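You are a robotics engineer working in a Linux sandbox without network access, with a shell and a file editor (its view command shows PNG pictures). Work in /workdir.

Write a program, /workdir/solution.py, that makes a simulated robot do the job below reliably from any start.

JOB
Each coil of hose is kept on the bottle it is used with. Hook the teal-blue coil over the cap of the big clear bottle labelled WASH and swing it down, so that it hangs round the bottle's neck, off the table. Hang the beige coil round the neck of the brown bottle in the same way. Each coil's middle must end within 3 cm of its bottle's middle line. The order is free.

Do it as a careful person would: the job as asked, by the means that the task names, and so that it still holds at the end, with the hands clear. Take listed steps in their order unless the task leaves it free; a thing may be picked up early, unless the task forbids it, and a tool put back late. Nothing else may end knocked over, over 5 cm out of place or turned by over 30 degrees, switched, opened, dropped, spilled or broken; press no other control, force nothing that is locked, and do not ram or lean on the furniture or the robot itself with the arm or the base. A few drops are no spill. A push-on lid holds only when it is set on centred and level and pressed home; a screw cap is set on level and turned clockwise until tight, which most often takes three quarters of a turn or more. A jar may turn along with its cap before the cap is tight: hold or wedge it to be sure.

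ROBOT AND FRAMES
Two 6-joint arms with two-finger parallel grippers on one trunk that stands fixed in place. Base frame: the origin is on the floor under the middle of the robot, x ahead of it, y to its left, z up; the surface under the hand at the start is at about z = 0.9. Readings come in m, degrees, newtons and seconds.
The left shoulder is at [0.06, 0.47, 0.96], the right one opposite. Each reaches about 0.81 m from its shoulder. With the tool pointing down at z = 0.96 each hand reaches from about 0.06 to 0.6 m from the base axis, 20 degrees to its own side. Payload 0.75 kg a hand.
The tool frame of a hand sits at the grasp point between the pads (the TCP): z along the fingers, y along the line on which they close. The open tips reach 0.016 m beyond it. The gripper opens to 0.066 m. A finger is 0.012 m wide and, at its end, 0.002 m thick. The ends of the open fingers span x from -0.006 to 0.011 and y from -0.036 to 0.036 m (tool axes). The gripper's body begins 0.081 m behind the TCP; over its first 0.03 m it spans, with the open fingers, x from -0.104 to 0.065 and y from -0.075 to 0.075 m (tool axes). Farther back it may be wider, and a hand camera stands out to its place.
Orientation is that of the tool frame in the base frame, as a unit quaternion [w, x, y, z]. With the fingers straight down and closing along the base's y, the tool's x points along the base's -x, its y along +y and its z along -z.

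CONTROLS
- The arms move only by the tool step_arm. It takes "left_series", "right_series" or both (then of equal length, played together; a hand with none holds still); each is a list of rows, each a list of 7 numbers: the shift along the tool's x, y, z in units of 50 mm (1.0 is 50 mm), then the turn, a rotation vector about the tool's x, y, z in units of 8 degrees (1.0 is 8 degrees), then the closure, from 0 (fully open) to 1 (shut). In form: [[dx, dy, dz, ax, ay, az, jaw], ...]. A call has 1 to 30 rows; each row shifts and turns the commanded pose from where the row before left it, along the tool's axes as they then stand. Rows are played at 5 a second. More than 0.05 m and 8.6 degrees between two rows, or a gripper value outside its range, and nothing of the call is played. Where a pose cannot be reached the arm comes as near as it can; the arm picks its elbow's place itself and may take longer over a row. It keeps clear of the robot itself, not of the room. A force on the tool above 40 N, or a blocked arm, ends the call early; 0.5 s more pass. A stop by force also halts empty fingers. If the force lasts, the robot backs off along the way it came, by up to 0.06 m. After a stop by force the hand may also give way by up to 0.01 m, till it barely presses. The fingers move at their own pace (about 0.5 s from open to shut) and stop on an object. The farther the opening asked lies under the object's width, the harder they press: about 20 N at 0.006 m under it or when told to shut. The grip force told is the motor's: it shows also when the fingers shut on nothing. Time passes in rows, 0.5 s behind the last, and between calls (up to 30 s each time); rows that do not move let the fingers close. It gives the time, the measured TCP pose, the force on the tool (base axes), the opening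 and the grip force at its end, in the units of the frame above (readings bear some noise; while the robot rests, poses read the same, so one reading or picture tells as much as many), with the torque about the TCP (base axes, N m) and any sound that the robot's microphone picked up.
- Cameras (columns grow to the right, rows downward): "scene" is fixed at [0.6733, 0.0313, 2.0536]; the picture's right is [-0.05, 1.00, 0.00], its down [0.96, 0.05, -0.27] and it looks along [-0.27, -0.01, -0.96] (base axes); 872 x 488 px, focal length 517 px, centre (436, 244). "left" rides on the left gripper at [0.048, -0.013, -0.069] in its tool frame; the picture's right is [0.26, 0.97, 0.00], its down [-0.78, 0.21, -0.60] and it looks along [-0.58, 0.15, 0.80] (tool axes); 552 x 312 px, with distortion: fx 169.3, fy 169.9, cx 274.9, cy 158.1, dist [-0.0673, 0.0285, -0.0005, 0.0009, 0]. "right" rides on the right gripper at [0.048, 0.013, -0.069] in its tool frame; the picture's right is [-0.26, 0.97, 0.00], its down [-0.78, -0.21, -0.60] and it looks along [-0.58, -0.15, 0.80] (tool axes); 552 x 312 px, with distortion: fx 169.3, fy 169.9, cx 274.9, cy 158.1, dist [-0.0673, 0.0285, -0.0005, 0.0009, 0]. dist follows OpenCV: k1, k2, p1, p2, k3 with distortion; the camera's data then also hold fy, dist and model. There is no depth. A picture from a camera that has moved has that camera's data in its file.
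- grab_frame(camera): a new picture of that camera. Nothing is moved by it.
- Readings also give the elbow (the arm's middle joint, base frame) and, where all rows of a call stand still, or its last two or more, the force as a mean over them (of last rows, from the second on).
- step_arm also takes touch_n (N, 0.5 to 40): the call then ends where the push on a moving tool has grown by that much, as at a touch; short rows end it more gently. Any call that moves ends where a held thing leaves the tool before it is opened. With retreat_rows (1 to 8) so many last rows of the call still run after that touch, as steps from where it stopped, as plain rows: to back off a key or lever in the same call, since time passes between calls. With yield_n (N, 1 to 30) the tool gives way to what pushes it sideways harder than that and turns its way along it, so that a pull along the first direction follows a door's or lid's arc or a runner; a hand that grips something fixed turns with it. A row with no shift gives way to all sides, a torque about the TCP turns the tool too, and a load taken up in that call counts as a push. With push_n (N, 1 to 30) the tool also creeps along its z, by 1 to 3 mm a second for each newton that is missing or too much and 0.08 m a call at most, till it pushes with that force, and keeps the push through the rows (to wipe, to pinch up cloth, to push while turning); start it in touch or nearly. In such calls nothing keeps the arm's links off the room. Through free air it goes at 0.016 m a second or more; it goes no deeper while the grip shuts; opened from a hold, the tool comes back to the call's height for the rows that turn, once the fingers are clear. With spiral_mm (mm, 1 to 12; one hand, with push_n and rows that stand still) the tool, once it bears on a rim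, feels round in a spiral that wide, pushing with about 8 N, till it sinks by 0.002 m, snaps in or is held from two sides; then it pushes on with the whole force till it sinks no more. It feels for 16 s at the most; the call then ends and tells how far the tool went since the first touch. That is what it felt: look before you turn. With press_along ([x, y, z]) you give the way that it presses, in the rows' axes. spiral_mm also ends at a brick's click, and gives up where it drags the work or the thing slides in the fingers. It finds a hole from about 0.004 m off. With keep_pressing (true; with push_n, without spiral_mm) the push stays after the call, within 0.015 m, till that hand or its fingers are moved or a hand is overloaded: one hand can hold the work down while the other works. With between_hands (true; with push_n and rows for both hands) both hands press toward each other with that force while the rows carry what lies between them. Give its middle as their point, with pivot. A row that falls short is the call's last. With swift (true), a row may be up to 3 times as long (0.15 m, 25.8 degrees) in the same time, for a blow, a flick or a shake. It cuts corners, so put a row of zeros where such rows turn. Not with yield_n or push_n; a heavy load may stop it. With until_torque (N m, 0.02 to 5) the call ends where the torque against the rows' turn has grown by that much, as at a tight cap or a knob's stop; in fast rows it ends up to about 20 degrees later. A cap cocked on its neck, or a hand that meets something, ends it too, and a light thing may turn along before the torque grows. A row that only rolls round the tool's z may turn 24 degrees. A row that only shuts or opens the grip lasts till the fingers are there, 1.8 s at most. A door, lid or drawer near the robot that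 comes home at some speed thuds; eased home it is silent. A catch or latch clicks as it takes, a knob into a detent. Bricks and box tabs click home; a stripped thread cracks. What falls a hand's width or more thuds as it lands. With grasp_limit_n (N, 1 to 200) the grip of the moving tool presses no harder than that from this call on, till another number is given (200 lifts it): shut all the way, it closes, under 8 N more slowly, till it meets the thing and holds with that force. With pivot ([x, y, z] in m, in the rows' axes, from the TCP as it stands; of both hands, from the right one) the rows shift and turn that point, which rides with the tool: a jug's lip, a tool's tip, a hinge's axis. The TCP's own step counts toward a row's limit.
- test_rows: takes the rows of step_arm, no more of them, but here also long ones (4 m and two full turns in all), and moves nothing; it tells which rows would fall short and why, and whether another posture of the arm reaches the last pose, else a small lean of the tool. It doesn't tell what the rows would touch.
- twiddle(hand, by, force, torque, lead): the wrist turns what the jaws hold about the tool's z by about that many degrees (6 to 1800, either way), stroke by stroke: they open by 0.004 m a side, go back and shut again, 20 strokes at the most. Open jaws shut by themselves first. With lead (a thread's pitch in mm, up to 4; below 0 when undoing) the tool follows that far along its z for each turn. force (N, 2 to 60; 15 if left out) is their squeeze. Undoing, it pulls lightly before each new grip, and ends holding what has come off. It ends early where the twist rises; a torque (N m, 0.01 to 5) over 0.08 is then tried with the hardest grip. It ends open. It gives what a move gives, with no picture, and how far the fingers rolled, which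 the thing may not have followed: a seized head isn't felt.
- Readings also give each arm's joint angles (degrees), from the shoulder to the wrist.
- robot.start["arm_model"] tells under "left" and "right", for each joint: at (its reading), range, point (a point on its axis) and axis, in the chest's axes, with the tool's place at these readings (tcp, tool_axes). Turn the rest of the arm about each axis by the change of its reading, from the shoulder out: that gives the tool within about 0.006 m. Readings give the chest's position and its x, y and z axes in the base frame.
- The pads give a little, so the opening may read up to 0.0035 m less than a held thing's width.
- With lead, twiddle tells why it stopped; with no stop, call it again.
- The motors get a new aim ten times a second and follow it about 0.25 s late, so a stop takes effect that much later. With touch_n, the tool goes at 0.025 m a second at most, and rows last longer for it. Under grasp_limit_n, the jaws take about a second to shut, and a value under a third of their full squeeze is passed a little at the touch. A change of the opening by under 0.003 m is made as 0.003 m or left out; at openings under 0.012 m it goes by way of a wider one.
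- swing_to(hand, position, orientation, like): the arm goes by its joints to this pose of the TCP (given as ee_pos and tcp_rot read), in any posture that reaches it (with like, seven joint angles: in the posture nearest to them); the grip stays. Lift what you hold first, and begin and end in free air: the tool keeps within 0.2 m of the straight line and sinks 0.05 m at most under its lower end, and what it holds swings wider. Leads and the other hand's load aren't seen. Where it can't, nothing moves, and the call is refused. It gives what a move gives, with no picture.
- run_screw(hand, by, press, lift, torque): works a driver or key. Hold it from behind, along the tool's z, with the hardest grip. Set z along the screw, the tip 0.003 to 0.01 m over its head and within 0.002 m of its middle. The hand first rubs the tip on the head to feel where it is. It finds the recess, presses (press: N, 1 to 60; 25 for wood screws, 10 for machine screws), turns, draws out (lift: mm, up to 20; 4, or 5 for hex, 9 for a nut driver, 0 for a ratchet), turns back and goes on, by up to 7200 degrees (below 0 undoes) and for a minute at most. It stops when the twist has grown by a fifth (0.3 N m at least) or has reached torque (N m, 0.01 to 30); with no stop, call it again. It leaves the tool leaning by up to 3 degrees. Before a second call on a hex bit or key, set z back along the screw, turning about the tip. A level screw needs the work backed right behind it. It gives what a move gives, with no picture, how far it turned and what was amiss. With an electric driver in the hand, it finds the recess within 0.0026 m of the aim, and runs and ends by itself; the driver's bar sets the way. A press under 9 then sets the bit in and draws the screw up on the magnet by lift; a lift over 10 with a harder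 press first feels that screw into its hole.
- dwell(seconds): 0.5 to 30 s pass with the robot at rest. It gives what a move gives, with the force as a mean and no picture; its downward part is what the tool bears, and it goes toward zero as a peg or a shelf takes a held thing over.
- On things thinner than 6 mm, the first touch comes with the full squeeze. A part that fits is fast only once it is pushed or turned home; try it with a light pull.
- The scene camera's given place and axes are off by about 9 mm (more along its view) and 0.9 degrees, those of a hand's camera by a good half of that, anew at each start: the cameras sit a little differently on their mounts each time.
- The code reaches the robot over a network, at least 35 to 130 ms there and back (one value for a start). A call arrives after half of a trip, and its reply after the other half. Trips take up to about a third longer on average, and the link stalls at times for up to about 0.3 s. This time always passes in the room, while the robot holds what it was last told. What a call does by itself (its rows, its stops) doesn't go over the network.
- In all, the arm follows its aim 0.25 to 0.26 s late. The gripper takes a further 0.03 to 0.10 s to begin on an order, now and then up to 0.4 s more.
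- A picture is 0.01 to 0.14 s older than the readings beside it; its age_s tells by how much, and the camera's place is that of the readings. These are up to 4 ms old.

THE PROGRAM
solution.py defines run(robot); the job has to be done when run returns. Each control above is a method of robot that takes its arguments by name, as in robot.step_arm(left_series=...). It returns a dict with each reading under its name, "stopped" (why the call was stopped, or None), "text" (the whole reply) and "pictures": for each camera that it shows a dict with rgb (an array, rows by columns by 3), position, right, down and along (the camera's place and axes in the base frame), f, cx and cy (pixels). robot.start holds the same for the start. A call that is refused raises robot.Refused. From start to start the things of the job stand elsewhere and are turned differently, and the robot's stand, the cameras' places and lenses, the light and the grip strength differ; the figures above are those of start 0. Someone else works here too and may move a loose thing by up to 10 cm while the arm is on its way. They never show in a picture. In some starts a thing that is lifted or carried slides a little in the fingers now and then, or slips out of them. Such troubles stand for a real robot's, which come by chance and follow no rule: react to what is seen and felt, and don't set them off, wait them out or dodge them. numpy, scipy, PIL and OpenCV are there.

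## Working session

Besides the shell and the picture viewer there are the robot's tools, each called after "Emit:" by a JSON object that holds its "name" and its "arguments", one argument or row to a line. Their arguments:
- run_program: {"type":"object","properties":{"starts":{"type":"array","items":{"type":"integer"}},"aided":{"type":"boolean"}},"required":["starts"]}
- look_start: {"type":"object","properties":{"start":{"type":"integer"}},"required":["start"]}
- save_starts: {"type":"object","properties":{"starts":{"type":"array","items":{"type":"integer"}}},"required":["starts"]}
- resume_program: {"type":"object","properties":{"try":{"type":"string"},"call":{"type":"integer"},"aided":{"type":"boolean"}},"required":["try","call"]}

Start 0 reads:
time_s: 0.0
left_ee_pos: [0.3, 0.47, 1.1579]
left_tcp_rot: [-0.004, 0.0, 1.0, 0.001]
left_wrist_force: [-0.9, -1.1, -1.3]
left_ft_torque: [-0.03, -0.06, 0.04]
left_finger_gap: 0.066
left_gripper_force: 0.0
left_joint angles: [0.1, -19.3, 0.0, 90.9, -0.1, 108.9, 0.1]
left_elbow: [0.017, 0.47, 1.2628]
right_ee_pos: [0.3006, -0.4696, 1.1583]
right_tcp_rot: [-0.003, 0.0, 1.0, 0.0]
right_wrist_force: [0.5, 0.0, 0.0]
right_ft_torque: [0.01, 0.02, -0.03]
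right_finger_gap: 0.066
right_gripper_force: 0.0
right_joint angles: [0.1, -19.3, 0.0, 90.7, 0.0, 108.9, 0.0]
right_elbow: [0.017, -0.47, 1.2629]
chest position: [0.0, -0.0001, 0.96]
chest axes: [[1.0, 0.0, 0.0], [0.0, 1.0, 0.0], [0.0, 0.0, 1.0]]
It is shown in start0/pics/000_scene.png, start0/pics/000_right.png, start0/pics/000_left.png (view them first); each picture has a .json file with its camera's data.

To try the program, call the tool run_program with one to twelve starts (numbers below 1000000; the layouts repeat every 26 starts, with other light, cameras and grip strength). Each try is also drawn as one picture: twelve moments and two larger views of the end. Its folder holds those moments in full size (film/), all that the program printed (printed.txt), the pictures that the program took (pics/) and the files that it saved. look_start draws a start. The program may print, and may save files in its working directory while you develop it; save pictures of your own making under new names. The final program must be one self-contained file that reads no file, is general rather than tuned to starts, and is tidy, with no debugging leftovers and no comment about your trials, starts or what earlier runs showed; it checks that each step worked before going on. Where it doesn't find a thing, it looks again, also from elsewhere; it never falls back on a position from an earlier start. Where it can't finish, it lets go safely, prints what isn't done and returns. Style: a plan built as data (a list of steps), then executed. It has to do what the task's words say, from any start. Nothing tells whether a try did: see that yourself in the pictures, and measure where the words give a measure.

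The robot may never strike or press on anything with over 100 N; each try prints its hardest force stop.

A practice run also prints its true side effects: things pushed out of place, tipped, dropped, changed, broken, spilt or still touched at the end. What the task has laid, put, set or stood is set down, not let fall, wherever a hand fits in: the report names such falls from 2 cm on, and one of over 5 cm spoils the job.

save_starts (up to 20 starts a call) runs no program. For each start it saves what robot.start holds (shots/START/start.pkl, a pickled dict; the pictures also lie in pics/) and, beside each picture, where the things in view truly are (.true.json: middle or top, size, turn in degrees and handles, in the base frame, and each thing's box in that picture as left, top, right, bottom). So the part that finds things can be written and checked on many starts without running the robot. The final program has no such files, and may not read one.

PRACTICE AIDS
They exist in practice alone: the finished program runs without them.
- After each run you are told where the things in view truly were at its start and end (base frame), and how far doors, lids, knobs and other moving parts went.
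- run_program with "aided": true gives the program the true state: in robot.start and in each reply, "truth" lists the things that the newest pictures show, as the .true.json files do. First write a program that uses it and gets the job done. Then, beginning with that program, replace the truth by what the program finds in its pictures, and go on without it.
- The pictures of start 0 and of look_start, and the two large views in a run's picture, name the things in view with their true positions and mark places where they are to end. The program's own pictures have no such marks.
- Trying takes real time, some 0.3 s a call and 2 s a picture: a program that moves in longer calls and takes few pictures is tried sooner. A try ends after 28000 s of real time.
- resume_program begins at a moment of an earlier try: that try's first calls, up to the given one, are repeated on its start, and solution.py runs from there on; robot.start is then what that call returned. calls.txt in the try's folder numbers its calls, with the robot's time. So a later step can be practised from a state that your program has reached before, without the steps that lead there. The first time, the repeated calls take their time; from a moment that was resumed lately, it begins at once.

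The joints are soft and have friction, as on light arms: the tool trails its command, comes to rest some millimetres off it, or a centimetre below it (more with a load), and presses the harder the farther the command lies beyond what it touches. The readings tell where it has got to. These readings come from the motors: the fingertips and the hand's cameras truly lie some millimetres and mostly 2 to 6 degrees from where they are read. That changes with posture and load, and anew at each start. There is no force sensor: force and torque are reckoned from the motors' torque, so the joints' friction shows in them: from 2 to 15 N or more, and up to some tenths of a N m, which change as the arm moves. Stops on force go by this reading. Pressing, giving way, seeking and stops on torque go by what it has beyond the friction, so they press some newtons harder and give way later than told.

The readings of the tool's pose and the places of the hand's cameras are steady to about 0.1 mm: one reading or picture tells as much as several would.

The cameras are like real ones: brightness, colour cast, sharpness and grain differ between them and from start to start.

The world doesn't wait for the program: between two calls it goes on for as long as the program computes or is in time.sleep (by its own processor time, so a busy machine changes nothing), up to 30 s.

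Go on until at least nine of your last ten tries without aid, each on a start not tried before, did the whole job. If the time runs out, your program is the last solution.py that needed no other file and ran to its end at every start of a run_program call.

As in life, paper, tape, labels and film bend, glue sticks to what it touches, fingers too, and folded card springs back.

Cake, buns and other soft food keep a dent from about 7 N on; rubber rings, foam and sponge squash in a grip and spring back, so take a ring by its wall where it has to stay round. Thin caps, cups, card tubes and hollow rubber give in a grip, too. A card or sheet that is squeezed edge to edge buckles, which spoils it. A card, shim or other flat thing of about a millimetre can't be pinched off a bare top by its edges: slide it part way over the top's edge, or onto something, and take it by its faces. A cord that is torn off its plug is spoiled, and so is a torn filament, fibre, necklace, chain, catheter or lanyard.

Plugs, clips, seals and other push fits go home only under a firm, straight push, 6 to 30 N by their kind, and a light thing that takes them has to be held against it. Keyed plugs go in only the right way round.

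```bash
cd /workdir; ls -laR . | head -50; cat start0/pics/*.json; nproc; free -g; python3 -V; pip list 2>/dev/null
```

```text
.:
total 16
drwxr-xr-x  4 agent agent 4096 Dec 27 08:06 .
drwxr-xr-x 22 root  root  4096 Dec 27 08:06 ..
drwxr-xr-x  2 agent agent 4096 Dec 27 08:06 pics
drwxr-xr-x  3 agent agent 4096 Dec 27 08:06 start0

./pics:
total 8
drwxr-xr-x 2 agent agent 4096 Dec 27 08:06 .
drwxr-xr-x 4 agent agent 4096 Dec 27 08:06 ..

./start0:
total 12
drwxr-xr-x 3 agent agent 4096 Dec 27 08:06 .
drwxr-xr-x 4 agent agent 4096 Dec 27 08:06 ..
drwxr-xr-x 2 agent agent 4096 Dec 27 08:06 pics

./start0/pics:
total 1060
drwxr-xr-x 2 agent agent   4096 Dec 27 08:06 .
drwxr-xr-x 3 agent agent   4096 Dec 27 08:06 ..
-rw-r--r-- 1 agent agent    276 Jan  1  1970 000_left.json
-rw-r--r-- 1 agent agent 241547 Jan  1  1970 000_left.png
-rw-r--r-- 1 agent agent    278 Jan  1  1970 000_right.json
-rw-r--r-- 1 agent agent 214465 Jan  1  1970 000_right.png
-rw-r--r-- 1 agent agent    195 Jan  1  1970 000_scene.json
-rw-r--r-- 1 agent agent 605466 Jan  1  1970 000_scene.png
{"position": [0.2524, 0.4565, 1.229], "right": [-0.2571, 0.9664, 0.0032], "down": [0.7792, 0.2054, 0.5921], "along": [0.5716, 0.1548, -0.8058], "f": 169.3, "cx": 274.9, "cy": 158.1, "fy": 169.9, "dist": [-0.0673, 0.0285, -0.0005, 0.0009, 0], "model": "radial", "age_s": 0.044}{"position": [0.2534, -0.4559, 1.2288], "right": [0.2547, 0.967, -0.0002], "down": [0.7786, -0.205, 0.5931], "along": [0.5734, -0.1512, -0.8051], "f": 169.3, "cx": 274.9, "cy": 158.1, "fy": 169.9, "dist": [-0.0673, 0.0285, -0.0005, 0.0009, 0], "model": "radial", "age_s": 0.044}{"position": [0.6733, 0.0313, 2.0536], "right": [-0.0534, 0.9986, 0.0], "down": [0.9607, 0.0514, -0.273], "along": [-0.2726, -0.0146, -0.962], "f": 517.2, "cx": 436.0, "cy":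 244.0, "age_s": 0.02}2
               total        used        free      shared  buff/cache   available
Mem:               3           0           3           0           0           3
Swap:              0           0           0
Python 3.13.15
```

View /workdir/start0/pics/000_scene.png

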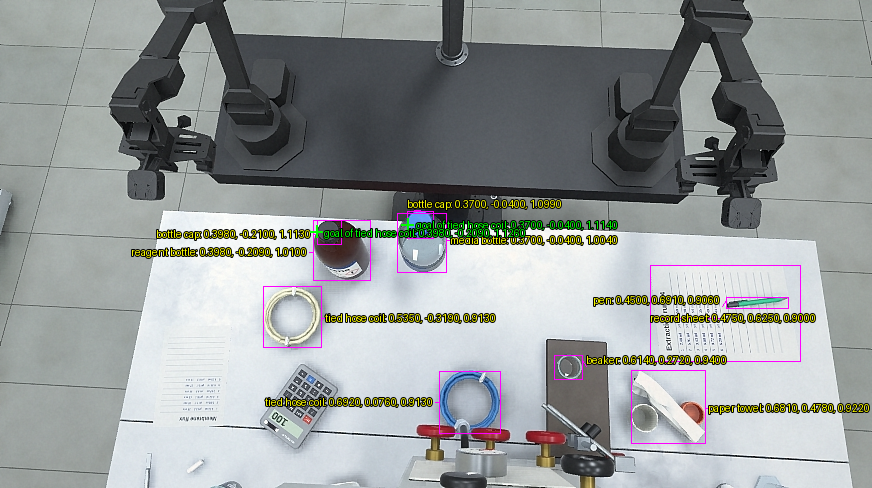

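View /workdir/start0/pics/000_right.png

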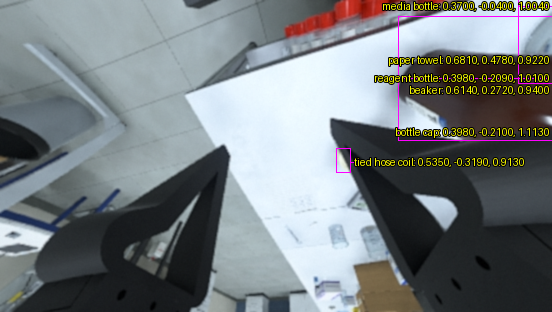

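View /workdir/start0/pics/000_left.png

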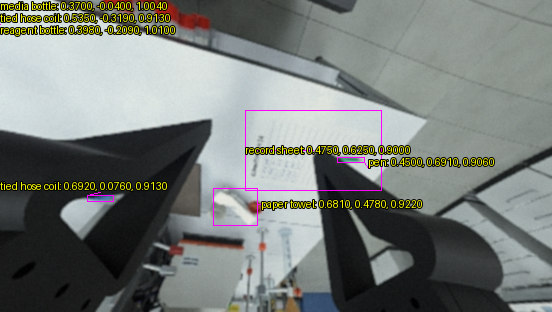

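Emit:
{"name": "save_starts", "arguments": {
  "starts": [0,1,2,3,4,5,6,7,8,9,10,11,12,13,14,15,16,17,18,19]
}}

```text
shots/0: start.pkl, pics/000_scene.true.json, pics/000_right.true.json, pics/000_left.true.json
shots/1: start.pkl, pics/000_scene.true.json, pics/000_right.true.json, pics/000_left.true.json
shots/2: start.pkl, pics/000_scene.true.json, pics/000_right.true.json, pics/000_left.true.json
shots/3: start.pkl, pics/000_scene.true.json, pics/000_right.true.json, pics/000_left.true.json
shots/4: start.pkl, pics/000_scene.true.json, pics/000_right.true.json, pics/000_left.true.json
shots/5: start.pkl, pics/000_scene.true.json, pics/000_right.true.json, pics/000_left.true.json
shots/6: start.pkl, pics/000_scene.true.json, pics/000_right.true.json, pics/000_left.true.json
shots/7: start.pkl, pics/000_scene.true.json, pics/000_right.true.json, pics/000_left.true.json
shots/8: start.pkl, pics/000_scene.true.json, pics/000_right.true.json, pics/000_left.true.json
shots/9: start.pkl, pics/000_scene.true.json, pics/000_right.true.json, pics/000_left.true.json
shots/10: start.pkl, pics/000_scene.true.json, pics/000_right.true.json, pics/000_left.true.json
shots/11: start.pkl, pics/000_scene.true.json, pics/000_right.true.json, pics/000_left.true.json
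shots/12: start.pkl, pics/000_scene.true.json, pics/000_right.true.json, pics/000_left.true.json
shots/13: start.pkl, pics/000_scene.true.json, pics/000_right.true.json, pics/000_left.true.json
shots/14: start.pkl, pics/000_scene.true.json, pics/000_right.true.json, pics/000_left.true.json
shots/15: start.pkl, pics/000_scene.true.json, pics/000_right.true.json, pics/000_left.true.json
shots/16: start.pkl, pics/000_scene.true.json, pics/000_right.true.json, pics/000_left.true.json
shots/17: start.pkl, pics/000_scene.true.json, pics/000_right.true.json, pics/000_left.true.json
shots/18: start.pkl, pics/000_scene.true.json, pics/000_right.true.json, pics/000_left.true.json
shots/19: start.pkl, pics/000_scene.true.json, pics/000_right.true.json, pics/000_left.true.json
```

Emit:
{"name": "save_starts", "arguments": {
  "starts": [20,21,22,23,24,25,26,27,28,29,30,31,32,33,34,35,36,37,38,39]
}}

```text
shots/20: start.pkl, pics/000_scene.true.json, pics/000_right.true.json, pics/000_left.true.json
shots/21: start.pkl, pics/000_scene.true.json, pics/000_right.true.json, pics/000_left.true.json
shots/22: start.pkl, pics/000_scene.true.json, pics/000_right.true.json, pics/000_left.true.json
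shots/23: start.pkl, pics/000_scene.true.json, pics/000_right.true.json, pics/000_left.true.json
shots/24: start.pkl, pics/000_scene.true.json, pics/000_right.true.json, pics/000_left.true.json
shots/25: start.pkl, pics/000_scene.true.json, pics/000_right.true.json, pics/000_left.true.json
shots/26: start.pkl, pics/000_scene.true.json, pics/000_right.true.json, pics/000_left.true.json
shots/27: start.pkl, pics/000_scene.true.json, pics/000_right.true.json, pics/000_left.true.json
shots/28: start.pkl, pics/000_scene.true.json, pics/000_right.true.json, pics/000_left.true.json
shots/29: start.pkl, pics/000_scene.true.json, pics/000_right.true.json, pics/000_left.true.json
shots/30: start.pkl, pics/000_scene.true.json, pics/000_right.true.json, pics/000_left.true.json
shots/31: start.pkl, pics/000_scene.true.json, pics/000_right.true.json, pics/000_left.true.json
shots/32: start.pkl, pics/000_scene.true.json, pics/000_right.true.json, pics/000_left.true.json
shots/33: start.pkl, pics/000_scene.true.json, pics/000_right.true.json, pics/000_left.true.json
shots/34: start.pkl, pics/000_scene.true.json, pics/000_right.true.json, pics/000_left.true.json
shots/35: start.pkl, pics/000_scene.true.json, pics/000_right.true.json, pics/000_left.true.json
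shots/36: start.pkl, pics/000_scene.true.json, pics/000_right.true.json, pics/000_left.true.json
shots/37: start.pkl, pics/000_scene.true.json, pics/000_right.true.json, pics/000_left.true.json
shots/38: start.pkl, pics/000_scene.true.json, pics/000_right.true.json, pics/000_left.true.json
shots/39: start.pkl, pics/000_scene.true.json, pics/000_right.true.json, pics/000_left.true.json
```

```bash
cd /workdir; ls -R shots/0; cat shots/0/pics/000_scene.true.json; python3 -c "
import pickle,pprint,numpy as np
s=pickle.load(open('shots/0/start.pkl','rb'))
for k,v in s.items():
    if k=='pictures':
        for c,p in v.items():
            print(c,{a:(b.shape if a=='rgb' else b) for a,b in p.items()})
    else: print(k,':',pprint.pformat(v,width=200))
"; python3 -c "
import numpy,scipy,PIL,cv2
print(numpy.__version__,scipy.__version__,PIL.__version__,cv2.__version__)
try:
  import matplotlib; print('mpl')
except Exception as e: print(e)
"
```

```text
shots/0:
pics
start.pkl

shots/0/pics:
000_left.json
000_left.png
000_left.true.json
000_right.json
000_right.png
000_right.true.json
000_scene.json
000_scene.png
000_scene.true.json
{"time_s": 0.0, "things": [{"name": "tied hose coil", "centre": [0.692, 0.076, 0.913], "size": [0.124, 0.124, 0.026], "yaw": 153.0, "tilt": 0, "foot_top_z": [0.9, 0.926], "box": [439, 371, 500, 433]}, {"name": "media bottle", "centre": [0.37, -0.04, 1.004], "size": [0.101, 0.101, 0.208], "yaw": 12.0, "tilt": 0, "foot_top_z": [0.9, 1.108], "box": [397, 213, 446, 272]}, {"name": "tied hose coil", "centre": [0.535, -0.319, 0.913], "size": [0.124, 0.124, 0.026], "yaw": 0.0, "tilt": 0, "foot_top_z": [0.9, 0.926], "box": [263, 286, 321, 347]}, {"name": "reagent bottle", "centre": [0.398, -0.209, 1.01], "size": [0.096, 0.096, 0.22], "yaw": 76.0, "tilt":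 0, "foot_top_z": [0.9, 1.12], "box": [313, 220, 370, 280]}, {"name": "bottle cap", "centre": [0.398, -0.21, 1.113], "size": [0.044, 0.043, 0.019], "yaw": 76.0, "tilt": 0, "foot_top_z": [1.104, 1.123], "box": [317, 220, 341, 244]}, {"name": "record sheet", "centre": [0.475, 0.625, 0.9], "corners": [[0.588, 0.482, 0.9], [0.572, 0.779, 0.9], [0.362, 0.768, 0.9], [0.378, 0.471, 0.9]], "top_z": 0.901, "own_corners": [[0.572, 0.779, 0.9], [0.362, 0.768, 0.9], [0.378, 0.471, 0.9], [0.588, 0.482, 0.9]], "lies_open": 1.0, "box": [650, 265, 800, 361]}, {"name": "pen", "centre": [0.45, 0.691, 0.906], "size": [0.013, 0.118, 0.011], "yaw": -170.0, "tilt": 0, "foot_top_z": [0.9, 0.911], "box": [726, 297, 788, 308]}, {"name": "beaker", "centre": [0.614, 0.272, 0.94], "size": [0.046, 0.044, 0.06], "yaw": -150.0, "tilt": 0, "foot_top_z": [0.91, 0.97], "box": [554, 355, 582, 379]}, {"name": "bottle cap", "centre": [0.37, -0.04, 1.099], "size": [0.049, 0.052, 0.024], "yaw": 12.0, "tilt": 0, "foot_top_z": [1.087, 1.111], "box": [407, 211, 433, 238]}, {"name": "paper towel", "centre": [0.681, 0.478, 0.922], "corners": [[0.75, 0.529, 0.921], [0.725, 0.549, 0.931], [0.612, 0.425, 0.929], [0.641, 0.409, 0.935]], "top_z": 0.947, "own_corners": [[0.628, 0.438, 0.9], [0.634, 0.41, 0.947], [0.741, 0.531, 0.942], [0.736, 0.545, 0.908]], "lies_open": 0.24, "box": [631, 370, 705, 443]}]}stopped : None
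text : ('time_s: 0.0\n'
 'left_ee_pos: [0.3, 0.47, 1.1579]\n'
 'left_tcp_rot: [-0.004, 0.0, 1.0, 0.001]\n'
 'left_wrist_force: [-0.9, -1.1, -1.3]\n'
 'left_ft_torque: [-0.03, -0.06, 0.04]\n'
 'left_finger_gap: 0.066\n'
 'left_gripper_force: 0.0\n'
 'left_joint angles: [0.1, -19.3, 0.0, 90.9, -0.1, 108.9, 0.1]\n'
 'left_elbow: [0.017, 0.47, 1.2628]\n'
 'right_ee_pos: [0.3006, -0.4696, 1.1583]\n'
 'right_tcp_rot: [-0.003, 0.0, 1.0, 0.0]\n'
 'right_wrist_force: [0.5, 0.0, 0.0]\n'
 'right_ft_torque: [0.01, 0.02, -0.03]\n'
 'right_finger_gap: 0.066\n'
 'right_gripper_force: 0.0\n'
 'right_joint angles: [0.1, -19.3, 0.0, 90.7, 0.0, 108.9, 0.0]\n'
 'right_elbow: [0.017, -0.47, 1.2629]\n'
 'chest position: [0.0, -0.0001, 0.96]\n'
 'chest axes: [[1.0, 0.0, 0.0], [0.0, 1.0, 0.0], [0.0, 0.0, 1.0]]')
time_s : 0.0
left_ee_pos : [0.3, 0.47, 1.1579]
left_tcp_rot : [-0.004, 0.0, 1.0, 0.001]
left_wrist_force : [-0.9, -1.1, -1.3]
left_ft_torque : [-0.03, -0.06, 0.04]
left_finger_gap : 0.066
left_gripper_force : 0.0
left_joint angles : [0.1, -19.3, 0.0, 90.9, -0.1, 108.9, 0.1]
left_elbow : [0.017, 0.47, 1.2628]
right_ee_pos : [0.3006, -0.4696, 1.1583]
right_tcp_rot : [-0.003, 0.0, 1.0, 0.0]
right_wrist_force : [0.5, 0.0, 0.0]
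right_ft_torque : [0.01, 0.02, -0.03]
right_finger_gap : 0.066
right_gripper_force : 0.0
right_joint angles : [0.1, -19.3, 0.0, 90.7, 0.0, 108.9, 0.0]
right_elbow : [0.017, -0.47, 1.2629]
chest position : [0.0, -0.0001, 0.96]
chest axes : [[1.0, 0.0, 0.0], [0.0, 1.0, 0.0], [0.0, 0.0, 1.0]]
scene {'position': array([0.6733, 0.0313, 2.0536]), 'right': array([-0.0534,  0.9986,  0.    ]), 'down': array([ 0.9607,  0.0514, -0.273 ]), 'along': array([-0.2726, -0.0146, -0.962 ]), 'f': 517.2, 'cx': 436.0, 'cy': 244.0, 'age_s': 0.02, 'rgb': (488, 872, 3)}
right {'position': array([ 0.2534, -0.4559,  1.2288]), 'right': array([ 2.547e-01,  9.670e-01, -2.000e-04]), 'down': array([ 0.7786, -0.205 ,  0.5931]), 'along': array([ 0.5734, -0.1512, -0.8051]), 'f': 169.3, 'cx': 274.9, 'cy': 158.1, 'fy': 169.9, 'dist': array([-0.0673,  0.0285, -0.0005,  0.0009,  0.    ]), 'model': 'radial', 'age_s': 0.044, 'rgb': (312, 552, 3)}
left {'position': array([0.2524, 0.4565, 1.229 ]), 'right': array([-0.2571,  0.9664,  0.0032]), 'down': array([0.7792, 0.2054, 0.5921]), 'along': array([ 0.5716,  0.1548, -0.8058]), 'f': 169.3, 'cx': 274.9, 'cy': 158.1, 'fy': 169.9, 'dist': array([-0.0673,  0.0285, -0.0005,  0.0009,  0.    ]), 'model': 'radial', 'age_s': 0.044, 'rgb': (312, 552, 3)}
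arm_model : {'left': {'at': [0.1, -19.28, 0.0, 90.85, -0.09, 108.93, 0.07],
          'axis': [[0.0, 0.0, -1.0], [0.0018, 1.0, 0.0], [0.0, 0.0, 0.0], [0.0018, 1.0, 0.0], [-0.9487, 0.0017, -0.316], [0.0013, 1.0, 0.0015], [0.0088, -0.0015, 1.0]],
          'point': [[0.06, 0.47, -0.048], [0.06, 0.47, 0.0], [0.06, 0.47, 0.0], [0.0172, 0.4701, 0.3028], [0.2069, 0.4697, 0.366], [0.3018, 0.4696, 0.3976], [0.3009, 0.4697, 0.2929]],
          'range': [[-175.0, 175.0], [-104.0, 70.0], [0.0, 0.0], [2.0, 178.0], [-175.0, 175.0], [-105.0, 126.0], [-175.0, 175.0]],
          'slides': [False, False, False, False, False, False, False],
          'tcp': [0.3001, 0.4699, 0.1979],
          'tool_axes': [[-1.0, -0.0007, 0.008], [-0.0007, 1.0, 0.0015], [-0.008, 0.0015, -1.0]]},
 'right': {'at': [0.07, -19.26, 0.0, 90.74, 0.05, 108.9, -0.01],
           'axis': [[0.0, 0.0, 1.0], [-0.0011, 1.0, 0.0], [0.0, 0.0, 0.0], [-0.0011, 1.0, 0.0], [0.9482, 0.0011, 0.3176], [-0.0014, 1.0, 0.0008], [-0.0066, 0.0008, -1.0]],
           'point': [[0.06, -0.47, -0.0481], [0.06, -0.47, 0.0], [0.06, -0.47, 0.0], [0.0173, -0.47, 0.3029], [0.2069, -0.4698, 0.3664], [0.3017, -0.4697, 0.3981], [0.301, -0.4696, 0.2934]],
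           'range': [[-175.0, 175.0], [-104.0, 70.0], [0.0, 0.0], [2.0, 178.0], [-175.0, 175.0], [-105.0, 126.0], [-175.0, 175.0]],
           'slides': [False, False, False, False, False, False, False],
           'tcp': [0.3005, -0.4696, 0.1984],
           'tool_axes': [[-1.0, -0.0008, 0.0058], [-0.0008, 1.0, 0.0008], [-0.0058, 0.0008, -1.0]]}}
2.3.5 1.16.1 12.3.0 4.12.0
No module named 'matplotlib'
```

View /workdir/shots/0/pics/000_scene.png

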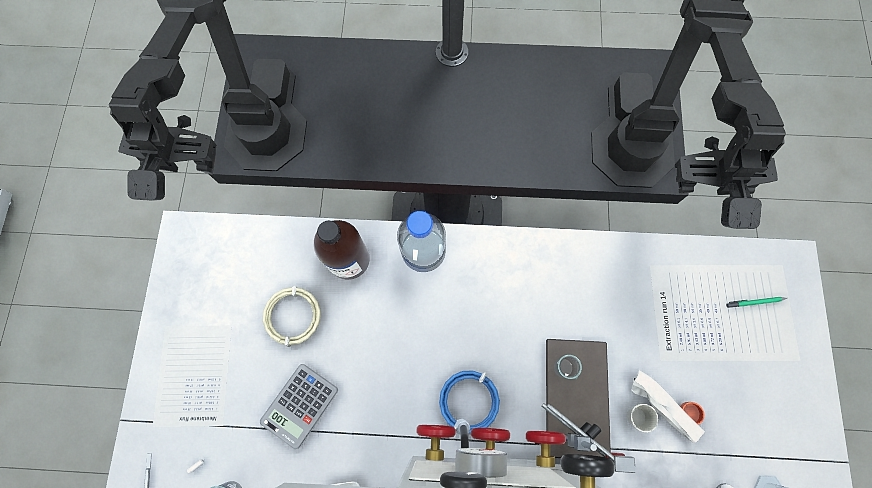

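```bash
cd /workdir; mkdir -p tmp; cat > tmp/mont.py <<'E'
import cv2,numpy as np,json
for k in range(0,26,6):
    ims=[]
    for s in range(k,k+6):
        im=cv2.imread(f'shots/{s}/pics/000_scene.png')
        cv2.putText(im,str(s),(10,40),0,1.2,(0,0,255),2)
        ims.append(im)
    cv2.imwrite(f'tmp/m{k}.png',np.vstack([np.hstack(ims[i:i+2]) for i in range(0,6,2)]))
for s in range(40):
    t=json.load(open(f'shots/{s}/pics/000_scene.true.json'))
    print(s,json.load(open(f'shots/{s}/pics/000_scene.json'))['position'])
    for o in t['things']:
        print('   ',o['name'],o['centre'],o.get('size'),o.get('yaw'),o.get('foot_top_z')) if s<27 and any(w in o['name'] for w in ('coil','bottle')) else None
    print('    others:',[o['name'] for o in t['things'] if not any(w in o['name'] for w in ('coil','bottle'))])
E
python3 tmp/mont.py
```

```text
0 [0.6733, 0.0313, 2.0536]
    tied hose coil [0.692, 0.076, 0.913] [0.124, 0.124, 0.026] 153.0 [0.9, 0.926]
    media bottle [0.37, -0.04, 1.004] [0.101, 0.101, 0.208] 12.0 [0.9, 1.108]
    tied hose coil [0.535, -0.319, 0.913] [0.124, 0.124, 0.026] 0.0 [0.9, 0.926]
    reagent bottle [0.398, -0.209, 1.01] [0.096, 0.096, 0.22] 76.0 [0.9, 1.12]
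    bottle cap [0.398, -0.21, 1.113] [0.044, 0.043, 0.019] 76.0 [1.104, 1.123]
    bottle cap [0.37, -0.04, 1.099] [0.049, 0.052, 0.024] 12.0 [1.087, 1.111]
    others: ['record sheet', 'pen', 'beaker', 'paper towel']
1 [0.6962, -0.2841, 2.0086]
    tied hose coil [0.678, 0.167, 0.913] [0.124, 0.124, 0.026] 36.0 [0.9, 0.926]
    media bottle [0.422, 0.094, 1.004] [0.101, 0.101, 0.208] -22.0 [0.9, 1.108]
    tied hose coil [0.543, -0.144, 0.913] [0.124, 0.124, 0.026] -92.0 [0.9, 0.926]
    reagent bottle [0.407, -0.063, 1.01] [0.096, 0.096, 0.22] 168.0 [0.9, 1.12]
    bottle cap [0.422, 0.094, 1.099] [0.049, 0.052, 0.024] -22.0 [1.087, 1.111]
    bottle cap [0.408, -0.063, 1.113] [0.044, 0.043, 0.019] 168.0 [1.104, 1.123]
    others: ['beaker', 'record sheet']
2 [0.5689, -0.0582, 2.0393]
    tied hose coil [0.614, 0.189, 0.913] [0.124, 0.124, 0.026] 121.0 [0.9, 0.926]
    media bottle [0.295, 0.13, 1.004] [0.101, 0.101, 0.208] 107.0 [0.9, 1.108]
    tied hose coil [0.47, -0.266, 0.913] [0.124, 0.124, 0.026] -155.0 [0.9, 0.926]
    reagent bottle [0.32, -0.186, 1.01] [0.096, 0.096, 0.22] 1.0 [0.9, 1.12]
    bottle cap [0.319, -0.186, 1.113] [0.044, 0.043, 0.019] 1.0 [1.104, 1.123]
    bottle cap [0.295, 0.13, 1.099] [0.049, 0.052, 0.024] 107.0 [1.087, 1.111]
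    others: ['record sheet', 'beaker', 'pen', 'note sheet', 'paper towel', 'sample cup', 'retort stand', 'upper stand clamp', 'funnel cap', 'lower stand clamp']
3 [0.6426, -0.0594, 2.0576]
    tied hose coil [0.645, 0.189, 0.913] [0.124, 0.124, 0.026] -101.0 [0.9, 0.926]
    media bottle [0.452, 0.184, 1.004] [0.101, 0.101, 0.208] 150.0 [0.9, 1.108]
    tied hose coil [0.558, -0.239, 0.913] [0.124, 0.124, 0.026] 140.0 [0.9, 0.926]
    reagent bottle [0.434, 0.004, 1.01] [0.096, 0.096, 0.22] 22.0 [0.9, 1.12]
    bottle cap [0.452, 0.184, 1.099] [0.049, 0.052, 0.024] 150.0 [1.087, 1.111]
    others: ['record sheet', 'beaker']
4 [0.3752, 0.0875, 2.0617]
    tied hose coil [0.609, 0.238, 0.913] [0.124, 0.124, 0.026] -29.0 [0.9, 0.926]
    media bottle [0.349, 0.085, 1.004] [0.101, 0.101, 0.208] 129.0 [0.9, 1.108]
    tied hose coil [0.494, -0.187, 0.913] [0.124, 0.124, 0.026] -174.0 [0.9, 0.926]
    reagent bottle [0.348, -0.172, 1.01] [0.096, 0.096, 0.22] 22.0 [0.9, 1.12]
    bottle cap [0.347, -0.172, 1.113] [0.044, 0.043, 0.019] 22.0 [1.104, 1.123]
    bottle cap [0.349, 0.085, 1.099] [0.049, 0.052, 0.024] 129.0 [1.087, 1.111]
    others: ['beaker', 'record sheet', 'note sheet', 'retort stand', 'upper stand clamp', 'pen', 'paper towel', 'sample cup', 'lower stand clamp']
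5 [0.5743, -0.0215, 2.0252]
    tied hose coil [0.514, 0.201, 0.913] [0.124, 0.124, 0.026] -173.0 [0.9, 0.926]
    media bottle [0.344, 0.111, 1.004] [0.101, 0.101, 0.208] -62.0 [0.9, 1.108]
    tied hose coil [0.445, -0.228, 0.913] [0.124, 0.124, 0.026] 152.0 [0.9, 0.926]
    reagent bottle [0.422, -0.064, 1.01] [0.096, 0.096, 0.22] -25.0 [0.9, 1.12]
    bottle cap [0.344, 0.111, 1.099] [0.049, 0.052, 0.024] -62.0 [1.087, 1.111]
    bottle cap [0.421, -0.064, 1.113] [0.044, 0.043, 0.019] -25.0 [1.104, 1.123]
    others: ['beaker', 'record sheet', 'note sheet', 'retort stand', 'upper stand clamp', 'paper towel', 'pen', 'sample cup', 'lower stand clamp']
6 [0.7327, 0.0309, 2.0267]
    tied hose coil [0.61, 0.12, 0.913] [0.124, 0.124, 0.026] -68.0 [0.9, 0.926]
    media bottle [0.433, 0.259, 1.004] [0.101, 0.101, 0.208] 9.0 [0.9, 1.108]
    tied hose coil [0.477, -0.175, 0.913] [0.124, 0.124, 0.026] -4.0 [0.9, 0.926]
    reagent bottle [0.44, -0.017, 1.01] [0.096, 0.096, 0.22] 153.0 [0.9, 1.12]
    bottle cap [0.433, 0.259, 1.099] [0.049, 0.052, 0.024] 9.0 [1.087, 1.111]
    others: ['beaker', 'record sheet']
7 [0.03, 0.1431, 1.983]
    tied hose coil [0.582, 0.19, 0.913] [0.124, 0.124, 0.026] 32.0 [0.9, 0.926]
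    media bottle [0.33, 0.123, 1.004] [0.101, 0.101, 0.208] -109.0 [0.9, 1.108]
    tied hose coil [0.488, -0.071, 0.913] [0.124, 0.124, 0.026] 3.0 [0.9, 0.926]
    reagent bottle [0.343, -0.194, 1.01] [0.096, 0.096, 0.22] 149.0 [0.9, 1.12]
    bottle cap [0.344, -0.194, 1.113] [0.044, 0.043, 0.019] 149.0 [1.104, 1.123]
    bottle cap [0.33, 0.123, 1.099] [0.049, 0.052, 0.024] -109.0 [1.087, 1.111]
    others: ['beaker', 'record sheet', 'note sheet', 'retort stand', 'upper stand clamp', 'pen', 'paper towel', 'sample cup', 'lower stand clamp']
8 [0.3212, -0.0962, 2.051]
    tied hose coil [0.524, 0.097, 0.913] [0.124, 0.124, 0.026] -45.0 [0.9, 0.926]
    media bottle [0.314, 0.094, 1.004] [0.101, 0.101, 0.208] 51.0 [0.9, 1.108]
    tied hose coil [0.444, -0.265, 0.913] [0.124, 0.124, 0.026] -8.0 [0.9, 0.926]
    reagent bottle [0.353, -0.088, 1.01] [0.096, 0.096, 0.22] 34.0 [0.9, 1.12]
    bottle cap [0.314, 0.094, 1.099] [0.049, 0.052, 0.024] 51.0 [1.087, 1.111]
    bottle cap [0.352, -0.088, 1.113] [0.044, 0.043, 0.019] 34.0 [1.104, 1.123]
    others: ['beaker', 'record sheet', 'note sheet', 'retort stand', 'upper stand clamp', 'pen', 'paper towel', 'sample cup', 'lower stand clamp']
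9 [0.2186, -0.1118, 2.0435]
    tied hose coil [0.51, 0.14, 0.913] [0.124, 0.124, 0.026] -90.0 [0.9, 0.926]
    media bottle [0.364, 0.118, 1.004] [0.101, 0.101, 0.208] -119.0 [0.9, 1.108]
    tied hose coil [0.419, -0.279, 0.913] [0.124, 0.124, 0.026] -31.0 [0.9, 0.926]
    reagent bottle [0.31, -0.108, 1.01] [0.096, 0.096, 0.22] -126.0 [0.9, 1.12]
    bottle cap [0.364, 0.118, 1.099] [0.049, 0.052, 0.024] -119.0 [1.087, 1.111]
    bottle cap [0.31, -0.107, 1.113] [0.044, 0.043, 0.019] -126.0 [1.104, 1.123]
    others: ['record sheet', 'beaker', 'pen', 'note sheet', 'paper towel', 'sample cup', 'retort stand', 'upper stand clamp', 'funnel cap', 'lower stand clamp']
10 [0.3185, 0.0688, 2.0517]
    tied hose coil [0.604, 0.156, 0.913] [0.124, 0.124, 0.026] -178.0 [0.9, 0.926]
    media bottle [0.301, 0.162, 1.004] [0.101, 0.101, 0.208] 109.0 [0.9, 1.108]
    tied hose coil [0.42, -0.26, 0.913] [0.124, 0.124, 0.026] -50.0 [0.9, 0.926]
    reagent bottle [0.375, -0.1, 1.01] [0.096, 0.096, 0.22] 90.0 [0.9, 1.12]
    bottle cap [0.301, 0.162, 1.099] [0.049, 0.052, 0.024] 109.0 [1.087, 1.111]
    bottle cap [0.375, -0.101, 1.113] [0.044, 0.043, 0.019] 90.0 [1.104, 1.123]
    others: ['beaker', 'record sheet', 'note sheet', 'retort stand', 'upper stand clamp', 'paper towel', 'pen', 'lower stand clamp', 'sample cup']
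11 [0.7468, 0.172, 2.0185]
    tied hose coil [0.651, 0.192, 0.913] [0.124, 0.124, 0.026] 175.0 [0.9, 0.926]
    media bottle [0.502, 0.292, 1.004] [0.101, 0.101, 0.208] -152.0 [0.9, 1.108]
    tied hose coil [0.58, -0.164, 0.913] [0.124, 0.124, 0.026] 97.0 [0.9, 0.926]
    reagent bottle [0.441, 0.012, 1.01] [0.096, 0.096, 0.22] -2.0 [0.9, 1.12]
    bottle cap [0.502, 0.292, 1.099] [0.049, 0.052, 0.024] -152.0 [1.087, 1.111]
    others: ['beaker']
12 [0.6408, 0.1444, 2.0089]
    tied hose coil [0.522, 0.278, 0.913] [0.124, 0.124, 0.026] -173.0 [0.9, 0.926]
    media bottle [0.407, 0.125, 1.004] [0.101, 0.101, 0.208] -44.0 [0.9, 1.108]
    tied hose coil [0.524, -0.199, 0.913] [0.124, 0.124, 0.026] -180.0 [0.9, 0.926]
    reagent bottle [0.441, -0.051, 1.01] [0.096, 0.096, 0.22] 6.0 [0.9, 1.12]
    bottle cap [0.407, 0.125, 1.099] [0.049, 0.052, 0.024] -44.0 [1.087, 1.111]
    bottle cap [0.44, -0.051, 1.113] [0.044, 0.043, 0.019] 6.0 [1.104, 1.123]
    others: ['record sheet', 'beaker']
13 [0.7006, 0.029, 1.9852]
    tied hose coil [0.557, 0.148, 0.913] [0.124, 0.124, 0.026] 8.0 [0.9, 0.926]
    media bottle [0.315, 0.204, 1.004] [0.101, 0.101, 0.208] -29.0 [0.9, 1.108]
    tied hose coil [0.476, -0.236, 0.913] [0.124, 0.124, 0.026] -151.0 [0.9, 0.926]
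    reagent bottle [0.317, -0.075, 1.01] [0.096, 0.096, 0.22] 179.0 [0.9, 1.12]
    bottle cap [0.315, 0.204, 1.099] [0.049, 0.052, 0.024] -29.0 [1.087, 1.111]
    bottle cap [0.318, -0.075, 1.113] [0.044, 0.043, 0.019] 179.0 [1.104, 1.123]
    others: ['beaker', 'record sheet', 'note sheet', 'retort stand', 'upper stand clamp', 'pen', 'paper towel', 'sample cup', 'lower stand clamp']
14 [0.6806, -0.0126, 2.0104]
    tied hose coil [0.566, 0.132, 0.913] [0.124, 0.124, 0.026] -173.0 [0.9, 0.926]
    media bottle [0.375, 0.159, 1.004] [0.101, 0.101, 0.208] -178.0 [0.9, 1.108]
    tied hose coil [0.469, -0.238, 0.913] [0.124, 0.124, 0.026] 150.0 [0.9, 0.926]
    reagent bottle [0.478, -0.036, 1.01] [0.096, 0.096, 0.22] 29.0 [0.9, 1.12]
    bottle cap [0.375, 0.159, 1.099] [0.049, 0.052, 0.024] -178.0 [1.087, 1.111]
    others: ['beaker', 'record sheet', 'pen']
15 [0.6344, -0.1569, 2.0495]
    tied hose coil [0.63, 0.138, 0.913] [0.124, 0.124, 0.026] -6.0 [0.9, 0.926]
    media bottle [0.459, 0.033, 1.004] [0.101, 0.101, 0.208] 30.0 [0.9, 1.108]
    tied hose coil [0.464, -0.316, 0.913] [0.124, 0.124, 0.026] -33.0 [0.9, 0.926]
    reagent bottle [0.458, -0.141, 1.01] [0.096, 0.096, 0.22] -11.0 [0.9, 1.12]
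    bottle cap [0.457, -0.141, 1.113] [0.044, 0.043, 0.019] -11.0 [1.104, 1.123]
    others: ['record sheet', 'pen', 'beaker']
16 [0.0605, 0.0343, 2.0057]
    tied hose coil [0.612, 0.183, 0.913] [0.124, 0.124, 0.026] -41.0 [0.9, 0.926]
    media bottle [0.348, 0.135, 1.004] [0.101, 0.101, 0.208] 32.0 [0.9, 1.108]
    tied hose coil [0.357, -0.211, 0.913] [0.124, 0.124, 0.026] 140.0 [0.9, 0.926]
    reagent bottle [0.318, -0.04, 1.01] [0.096, 0.096, 0.22] 118.0 [0.9, 1.12]
    bottle cap [0.348, 0.135, 1.099] [0.049, 0.052, 0.024] 32.0 [1.087, 1.111]
    bottle cap [0.318, -0.041, 1.113] [0.044, 0.043, 0.019] 118.0 [1.104, 1.123]
    others: ['beaker', 'record sheet', 'note sheet', 'retort stand', 'pen', 'upper stand clamp', 'paper towel', 'sample cup', 'lower stand clamp']
17 [0.6721, -0.0609, 2.0188]
    tied hose coil [0.565, -0.037, 0.913] [0.124, 0.124, 0.026] 50.0 [0.9, 0.926]
    media bottle [0.376, 0.017, 1.004] [0.101, 0.101, 0.208] -167.0 [0.9, 1.108]
    tied hose coil [0.55, -0.27, 0.913] [0.124, 0.124, 0.026] -90.0 [0.9, 0.926]
    reagent bottle [0.394, -0.271, 1.01] [0.096, 0.096, 0.22] -53.0 [0.9, 1.12]
    bottle cap [0.394, -0.27, 1.113] [0.044, 0.043, 0.019] -53.0 [1.104, 1.123]
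    others: ['record sheet', 'pen', 'beaker', 'paper towel']
18 [0.4446, -0.1942, 2.0329]
    tied hose coil [0.514, 0.073, 0.913] [0.124, 0.124, 0.026] -100.0 [0.9, 0.926]
    media bottle [0.352, 0.099, 1.004] [0.101, 0.101, 0.208] -75.0 [0.9, 1.108]
    tied hose coil [0.375, -0.214, 0.913] [0.124, 0.124, 0.026] -63.0 [0.9, 0.926]
    reagent bottle [0.37, -0.07, 1.01] [0.096, 0.096, 0.22] -90.0 [0.9, 1.12]
    bottle cap [0.352, 0.099, 1.099] [0.049, 0.052, 0.024] -75.0 [1.087, 1.111]
    bottle cap [0.37, -0.069, 1.113] [0.044, 0.043, 0.019] -90.0 [1.104, 1.123]
    others: ['beaker', 'record sheet', 'note sheet', 'retort stand', 'upper stand clamp', 'pen', 'paper towel', 'sample cup', 'lower stand clamp']
19 [0.5992, -0.0285, 2.0136]
    tied hose coil [0.528, 0.195, 0.913] [0.124, 0.124, 0.026] 83.0 [0.9, 0.926]
    media bottle [0.297, 0.112, 1.004] [0.101, 0.101, 0.208] 7.0 [0.9, 1.108]
    tied hose coil [0.395, -0.247, 0.913] [0.124, 0.124, 0.026] 95.0 [0.9, 0.926]
    reagent bottle [0.298, -0.057, 1.01] [0.096, 0.096, 0.22] -163.0 [0.9, 1.12]
    bottle cap [0.297, 0.112, 1.099] [0.049, 0.052, 0.024] 7.0 [1.087, 1.111]
    bottle cap [0.299, -0.057, 1.113] [0.044, 0.043, 0.019] -163.0 [1.104, 1.123]
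    others: ['beaker', 'record sheet', 'note sheet', 'retort stand', 'upper stand clamp', 'paper towel', 'pen', 'sample cup', 'lower stand clamp']
20 [0.7294, 0.0559, 1.9965]
    tied hose coil [0.573, 0.111, 0.913] [0.124, 0.124, 0.026] -172.0 [0.9, 0.926]
    media bottle [0.366, 0.039, 1.004] [0.101, 0.101, 0.208] -30.0 [0.9, 1.108]
    tied hose coil [0.518, -0.283, 0.913] [0.124, 0.124, 0.026] 24.0 [0.9, 0.926]
    reagent bottle [0.346, -0.119, 1.01] [0.096, 0.096, 0.22] -25.0 [0.9, 1.12]
    bottle cap [0.345, -0.119, 1.113] [0.044, 0.043, 0.019] -25.0 [1.104, 1.123]
    bottle cap [0.366, 0.039, 1.099] [0.049, 0.052, 0.024] -30.0 [1.087, 1.111]
    others: ['record sheet', 'pen', 'beaker']
21 [0.6393, 0.1636, 1.9876]
    tied hose coil [0.393, 0.182, 0.913] [0.124, 0.124, 0.026] 8.0 [0.9, 0.926]
    media bottle [0.381, 0.022, 1.004] [0.101, 0.101, 0.208] 99.0 [0.9, 1.108]
    tied hose coil [0.502, -0.252, 0.913] [0.124, 0.124, 0.026] -174.0 [0.9, 0.926]
    reagent bottle [0.336, -0.17, 1.01] [0.096, 0.096, 0.22] 41.0 [0.9, 1.12]
    bottle cap [0.335, -0.17, 1.113] [0.044, 0.043, 0.019] 41.0 [1.104, 1.123]
    others: ['beaker', 'record sheet', 'note sheet', 'retort stand', 'upper stand clamp', 'pen', 'paper towel', 'sample cup', 'lower stand clamp']
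22 [0.0528, 0.1273, 1.9939]
    tied hose coil [0.555, 0.169, 0.913] [0.124, 0.124, 0.026] -64.0 [0.9, 0.926]
    media bottle [0.367, 0.135, 1.004] [0.101, 0.101, 0.208] 2.0 [0.9, 1.108]
    tied hose coil [0.499, -0.21, 0.913] [0.124, 0.124, 0.026] -6.0 [0.9, 0.926]
    reagent bottle [0.461, -0.062, 1.01] [0.096, 0.096, 0.22] -37.0 [0.9, 1.12]
    bottle cap [0.367, 0.135, 1.099] [0.049, 0.052, 0.024] 2.0 [1.087, 1.111]
    bottle cap [0.46, -0.062, 1.113] [0.044, 0.043, 0.019] -37.0 [1.104, 1.123]
    others: ['beaker', 'record sheet']
23 [0.3606, -0.0059, 2.0739]
    tied hose coil [0.661, 0.157, 0.913] [0.124, 0.124, 0.026] 3.0 [0.9, 0.926]
    media bottle [0.421, 0.105, 1.004] [0.101, 0.101, 0.208] -178.0 [0.9, 1.108]
    tied hose coil [0.524, -0.298, 0.913] [0.124, 0.124, 0.026] -44.0 [0.9, 0.926]
    reagent bottle [0.558, -0.131, 1.01] [0.096, 0.096, 0.22] 62.0 [0.9, 1.12]
    bottle cap [0.421, 0.105, 1.099] [0.049, 0.052, 0.024] -178.0 [1.087, 1.111]
    bottle cap [0.558, -0.132, 1.113] [0.044, 0.043, 0.019] 62.0 [1.104, 1.123]
    others: ['record sheet', 'pen']
24 [0.6517, -0.2027, 2.0268]
    tied hose coil [0.643, 0.13, 0.913] [0.124, 0.124, 0.026] -94.0 [0.9, 0.926]
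    media bottle [0.417, 0.143, 1.004] [0.101, 0.101, 0.208] 100.0 [0.9, 1.108]
    tied hose coil [0.521, -0.199, 0.913] [0.124, 0.124, 0.026] -96.0 [0.9, 0.926]
    reagent bottle [0.438, -0.042, 1.01] [0.096, 0.096, 0.22] -87.0 [0.9, 1.12]
    bottle cap [0.417, 0.143, 1.099] [0.049, 0.052, 0.024] 100.0 [1.087, 1.111]
    bottle cap [0.438, -0.041, 1.113] [0.044, 0.043, 0.019] -87.0 [1.104, 1.123]
    others: ['beaker', 'record sheet', 'pen']
25 [0.0908, 0.1082, 2.044]
    tied hose coil [0.513, 0.117, 0.913] [0.124, 0.124, 0.026] -69.0 [0.9, 0.926]
    media bottle [0.335, 0.055, 1.004] [0.101, 0.101, 0.208] 6.0 [0.9, 1.108]
    tied hose coil [0.469, -0.3, 0.913] [0.124, 0.124, 0.026] 22.0 [0.9, 0.926]
    reagent bottle [0.305, -0.197, 1.01] [0.096, 0.096, 0.22] 74.0 [0.9, 1.12]
    bottle cap [0.305, -0.198, 1.113] [0.044, 0.043, 0.019] 74.0 [1.104, 1.123]
    bottle cap [0.335, 0.055, 1.099] [0.049, 0.052, 0.024] 6.0 [1.087, 1.111]
    others: ['record sheet', 'beaker', 'pen', 'paper towel', 'note sheet', 'sample cup', 'retort stand', 'upper stand clamp', 'funnel cap', 'lower stand clamp']
26 [0.3861, -0.0587, 2.0759]
    tied hose coil [0.692, 0.076, 0.913] [0.124, 0.124, 0.026] 153.0 [0.9, 0.926]
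    media bottle [0.37, -0.04, 1.004] [0.101, 0.101, 0.208] 12.0 [0.9, 1.108]
    tied hose coil [0.535, -0.319, 0.913] [0.124, 0.124, 0.026] 0.0 [0.9, 0.926]
    reagent bottle [0.398, -0.209, 1.01] [0.096, 0.096, 0.22] 76.0 [0.9, 1.12]
    bottle cap [0.398, -0.21, 1.113] [0.044, 0.043, 0.019] 76.0 [1.104, 1.123]
    bottle cap [0.37, -0.04, 1.099] [0.049, 0.052, 0.024] 12.0 [1.087, 1.111]
    others: ['record sheet', 'pen', 'beaker', 'paper towel']
27 [0.5472, -0.0796, 2.0767]
    others: ['beaker', 'record sheet']
28 [0.0369, -0.0109, 1.9989]
    others: ['record sheet', 'beaker', 'pen', 'note sheet', 'paper towel', 'sample cup', 'retort stand', 'upper stand clamp', 'funnel cap', 'lower stand clamp']
29 [0.6632, 0.1208, 2.0468]
    others: ['record sheet', 'beaker']
30 [0.3101, 0.1018, 2.0564]
    others: ['beaker', 'record sheet', 'note sheet', 'retort stand', 'upper stand clamp', 'pen', 'paper towel', 'sample cup', 'lower stand clamp']
31 [0.1904, 0.1377, 2.0336]
    others: ['beaker', 'record sheet', 'note sheet', 'retort stand', 'upper stand clamp', 'paper towel', 'pen', 'sample cup', 'lower stand clamp']
32 [0.7471, 0.043, 2.0212]
    others: ['beaker', 'record sheet']
33 [0.5727, -0.2026, 2.0167]
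    others: ['beaker', 'record sheet', 'note sheet', 'retort stand', 'upper stand clamp', 'pen', 'paper towel', 'sample cup', 'lower stand clamp']
34 [-0.1531, -0.0834, 2.3033]
    others: ['beaker', 'record sheet', 'note sheet', 'retort stand', 'upper stand clamp', 'pen', 'paper towel', 'sample cup', 'lower stand clamp']
35 [0.3564, -0.2086, 2.0306]
    others: ['record sheet', 'beaker', 'pen', 'note sheet', 'paper towel', 'sample cup', 'retort stand', 'upper stand clamp', 'funnel cap', 'lower stand clamp']
36 [0.4, -0.0977, 2.0494]
    others: ['beaker', 'record sheet', 'note sheet', 'retort stand', 'upper stand clamp', 'paper towel', 'pen', 'lower stand clamp', 'sample cup']
37 [0.2353, -0.1013, 2.0501]
    others: ['beaker']
38 [0.0247, -0.047, 1.9896]
    others: ['record sheet', 'beaker']
39 [0.06, -0.0235, 2.0113]
    others: ['beaker', 'record sheet', 'note sheet', 'retort stand', 'upper stand clamp', 'pen', 'paper towel', 'sample cup', 'lower stand clamp']
```

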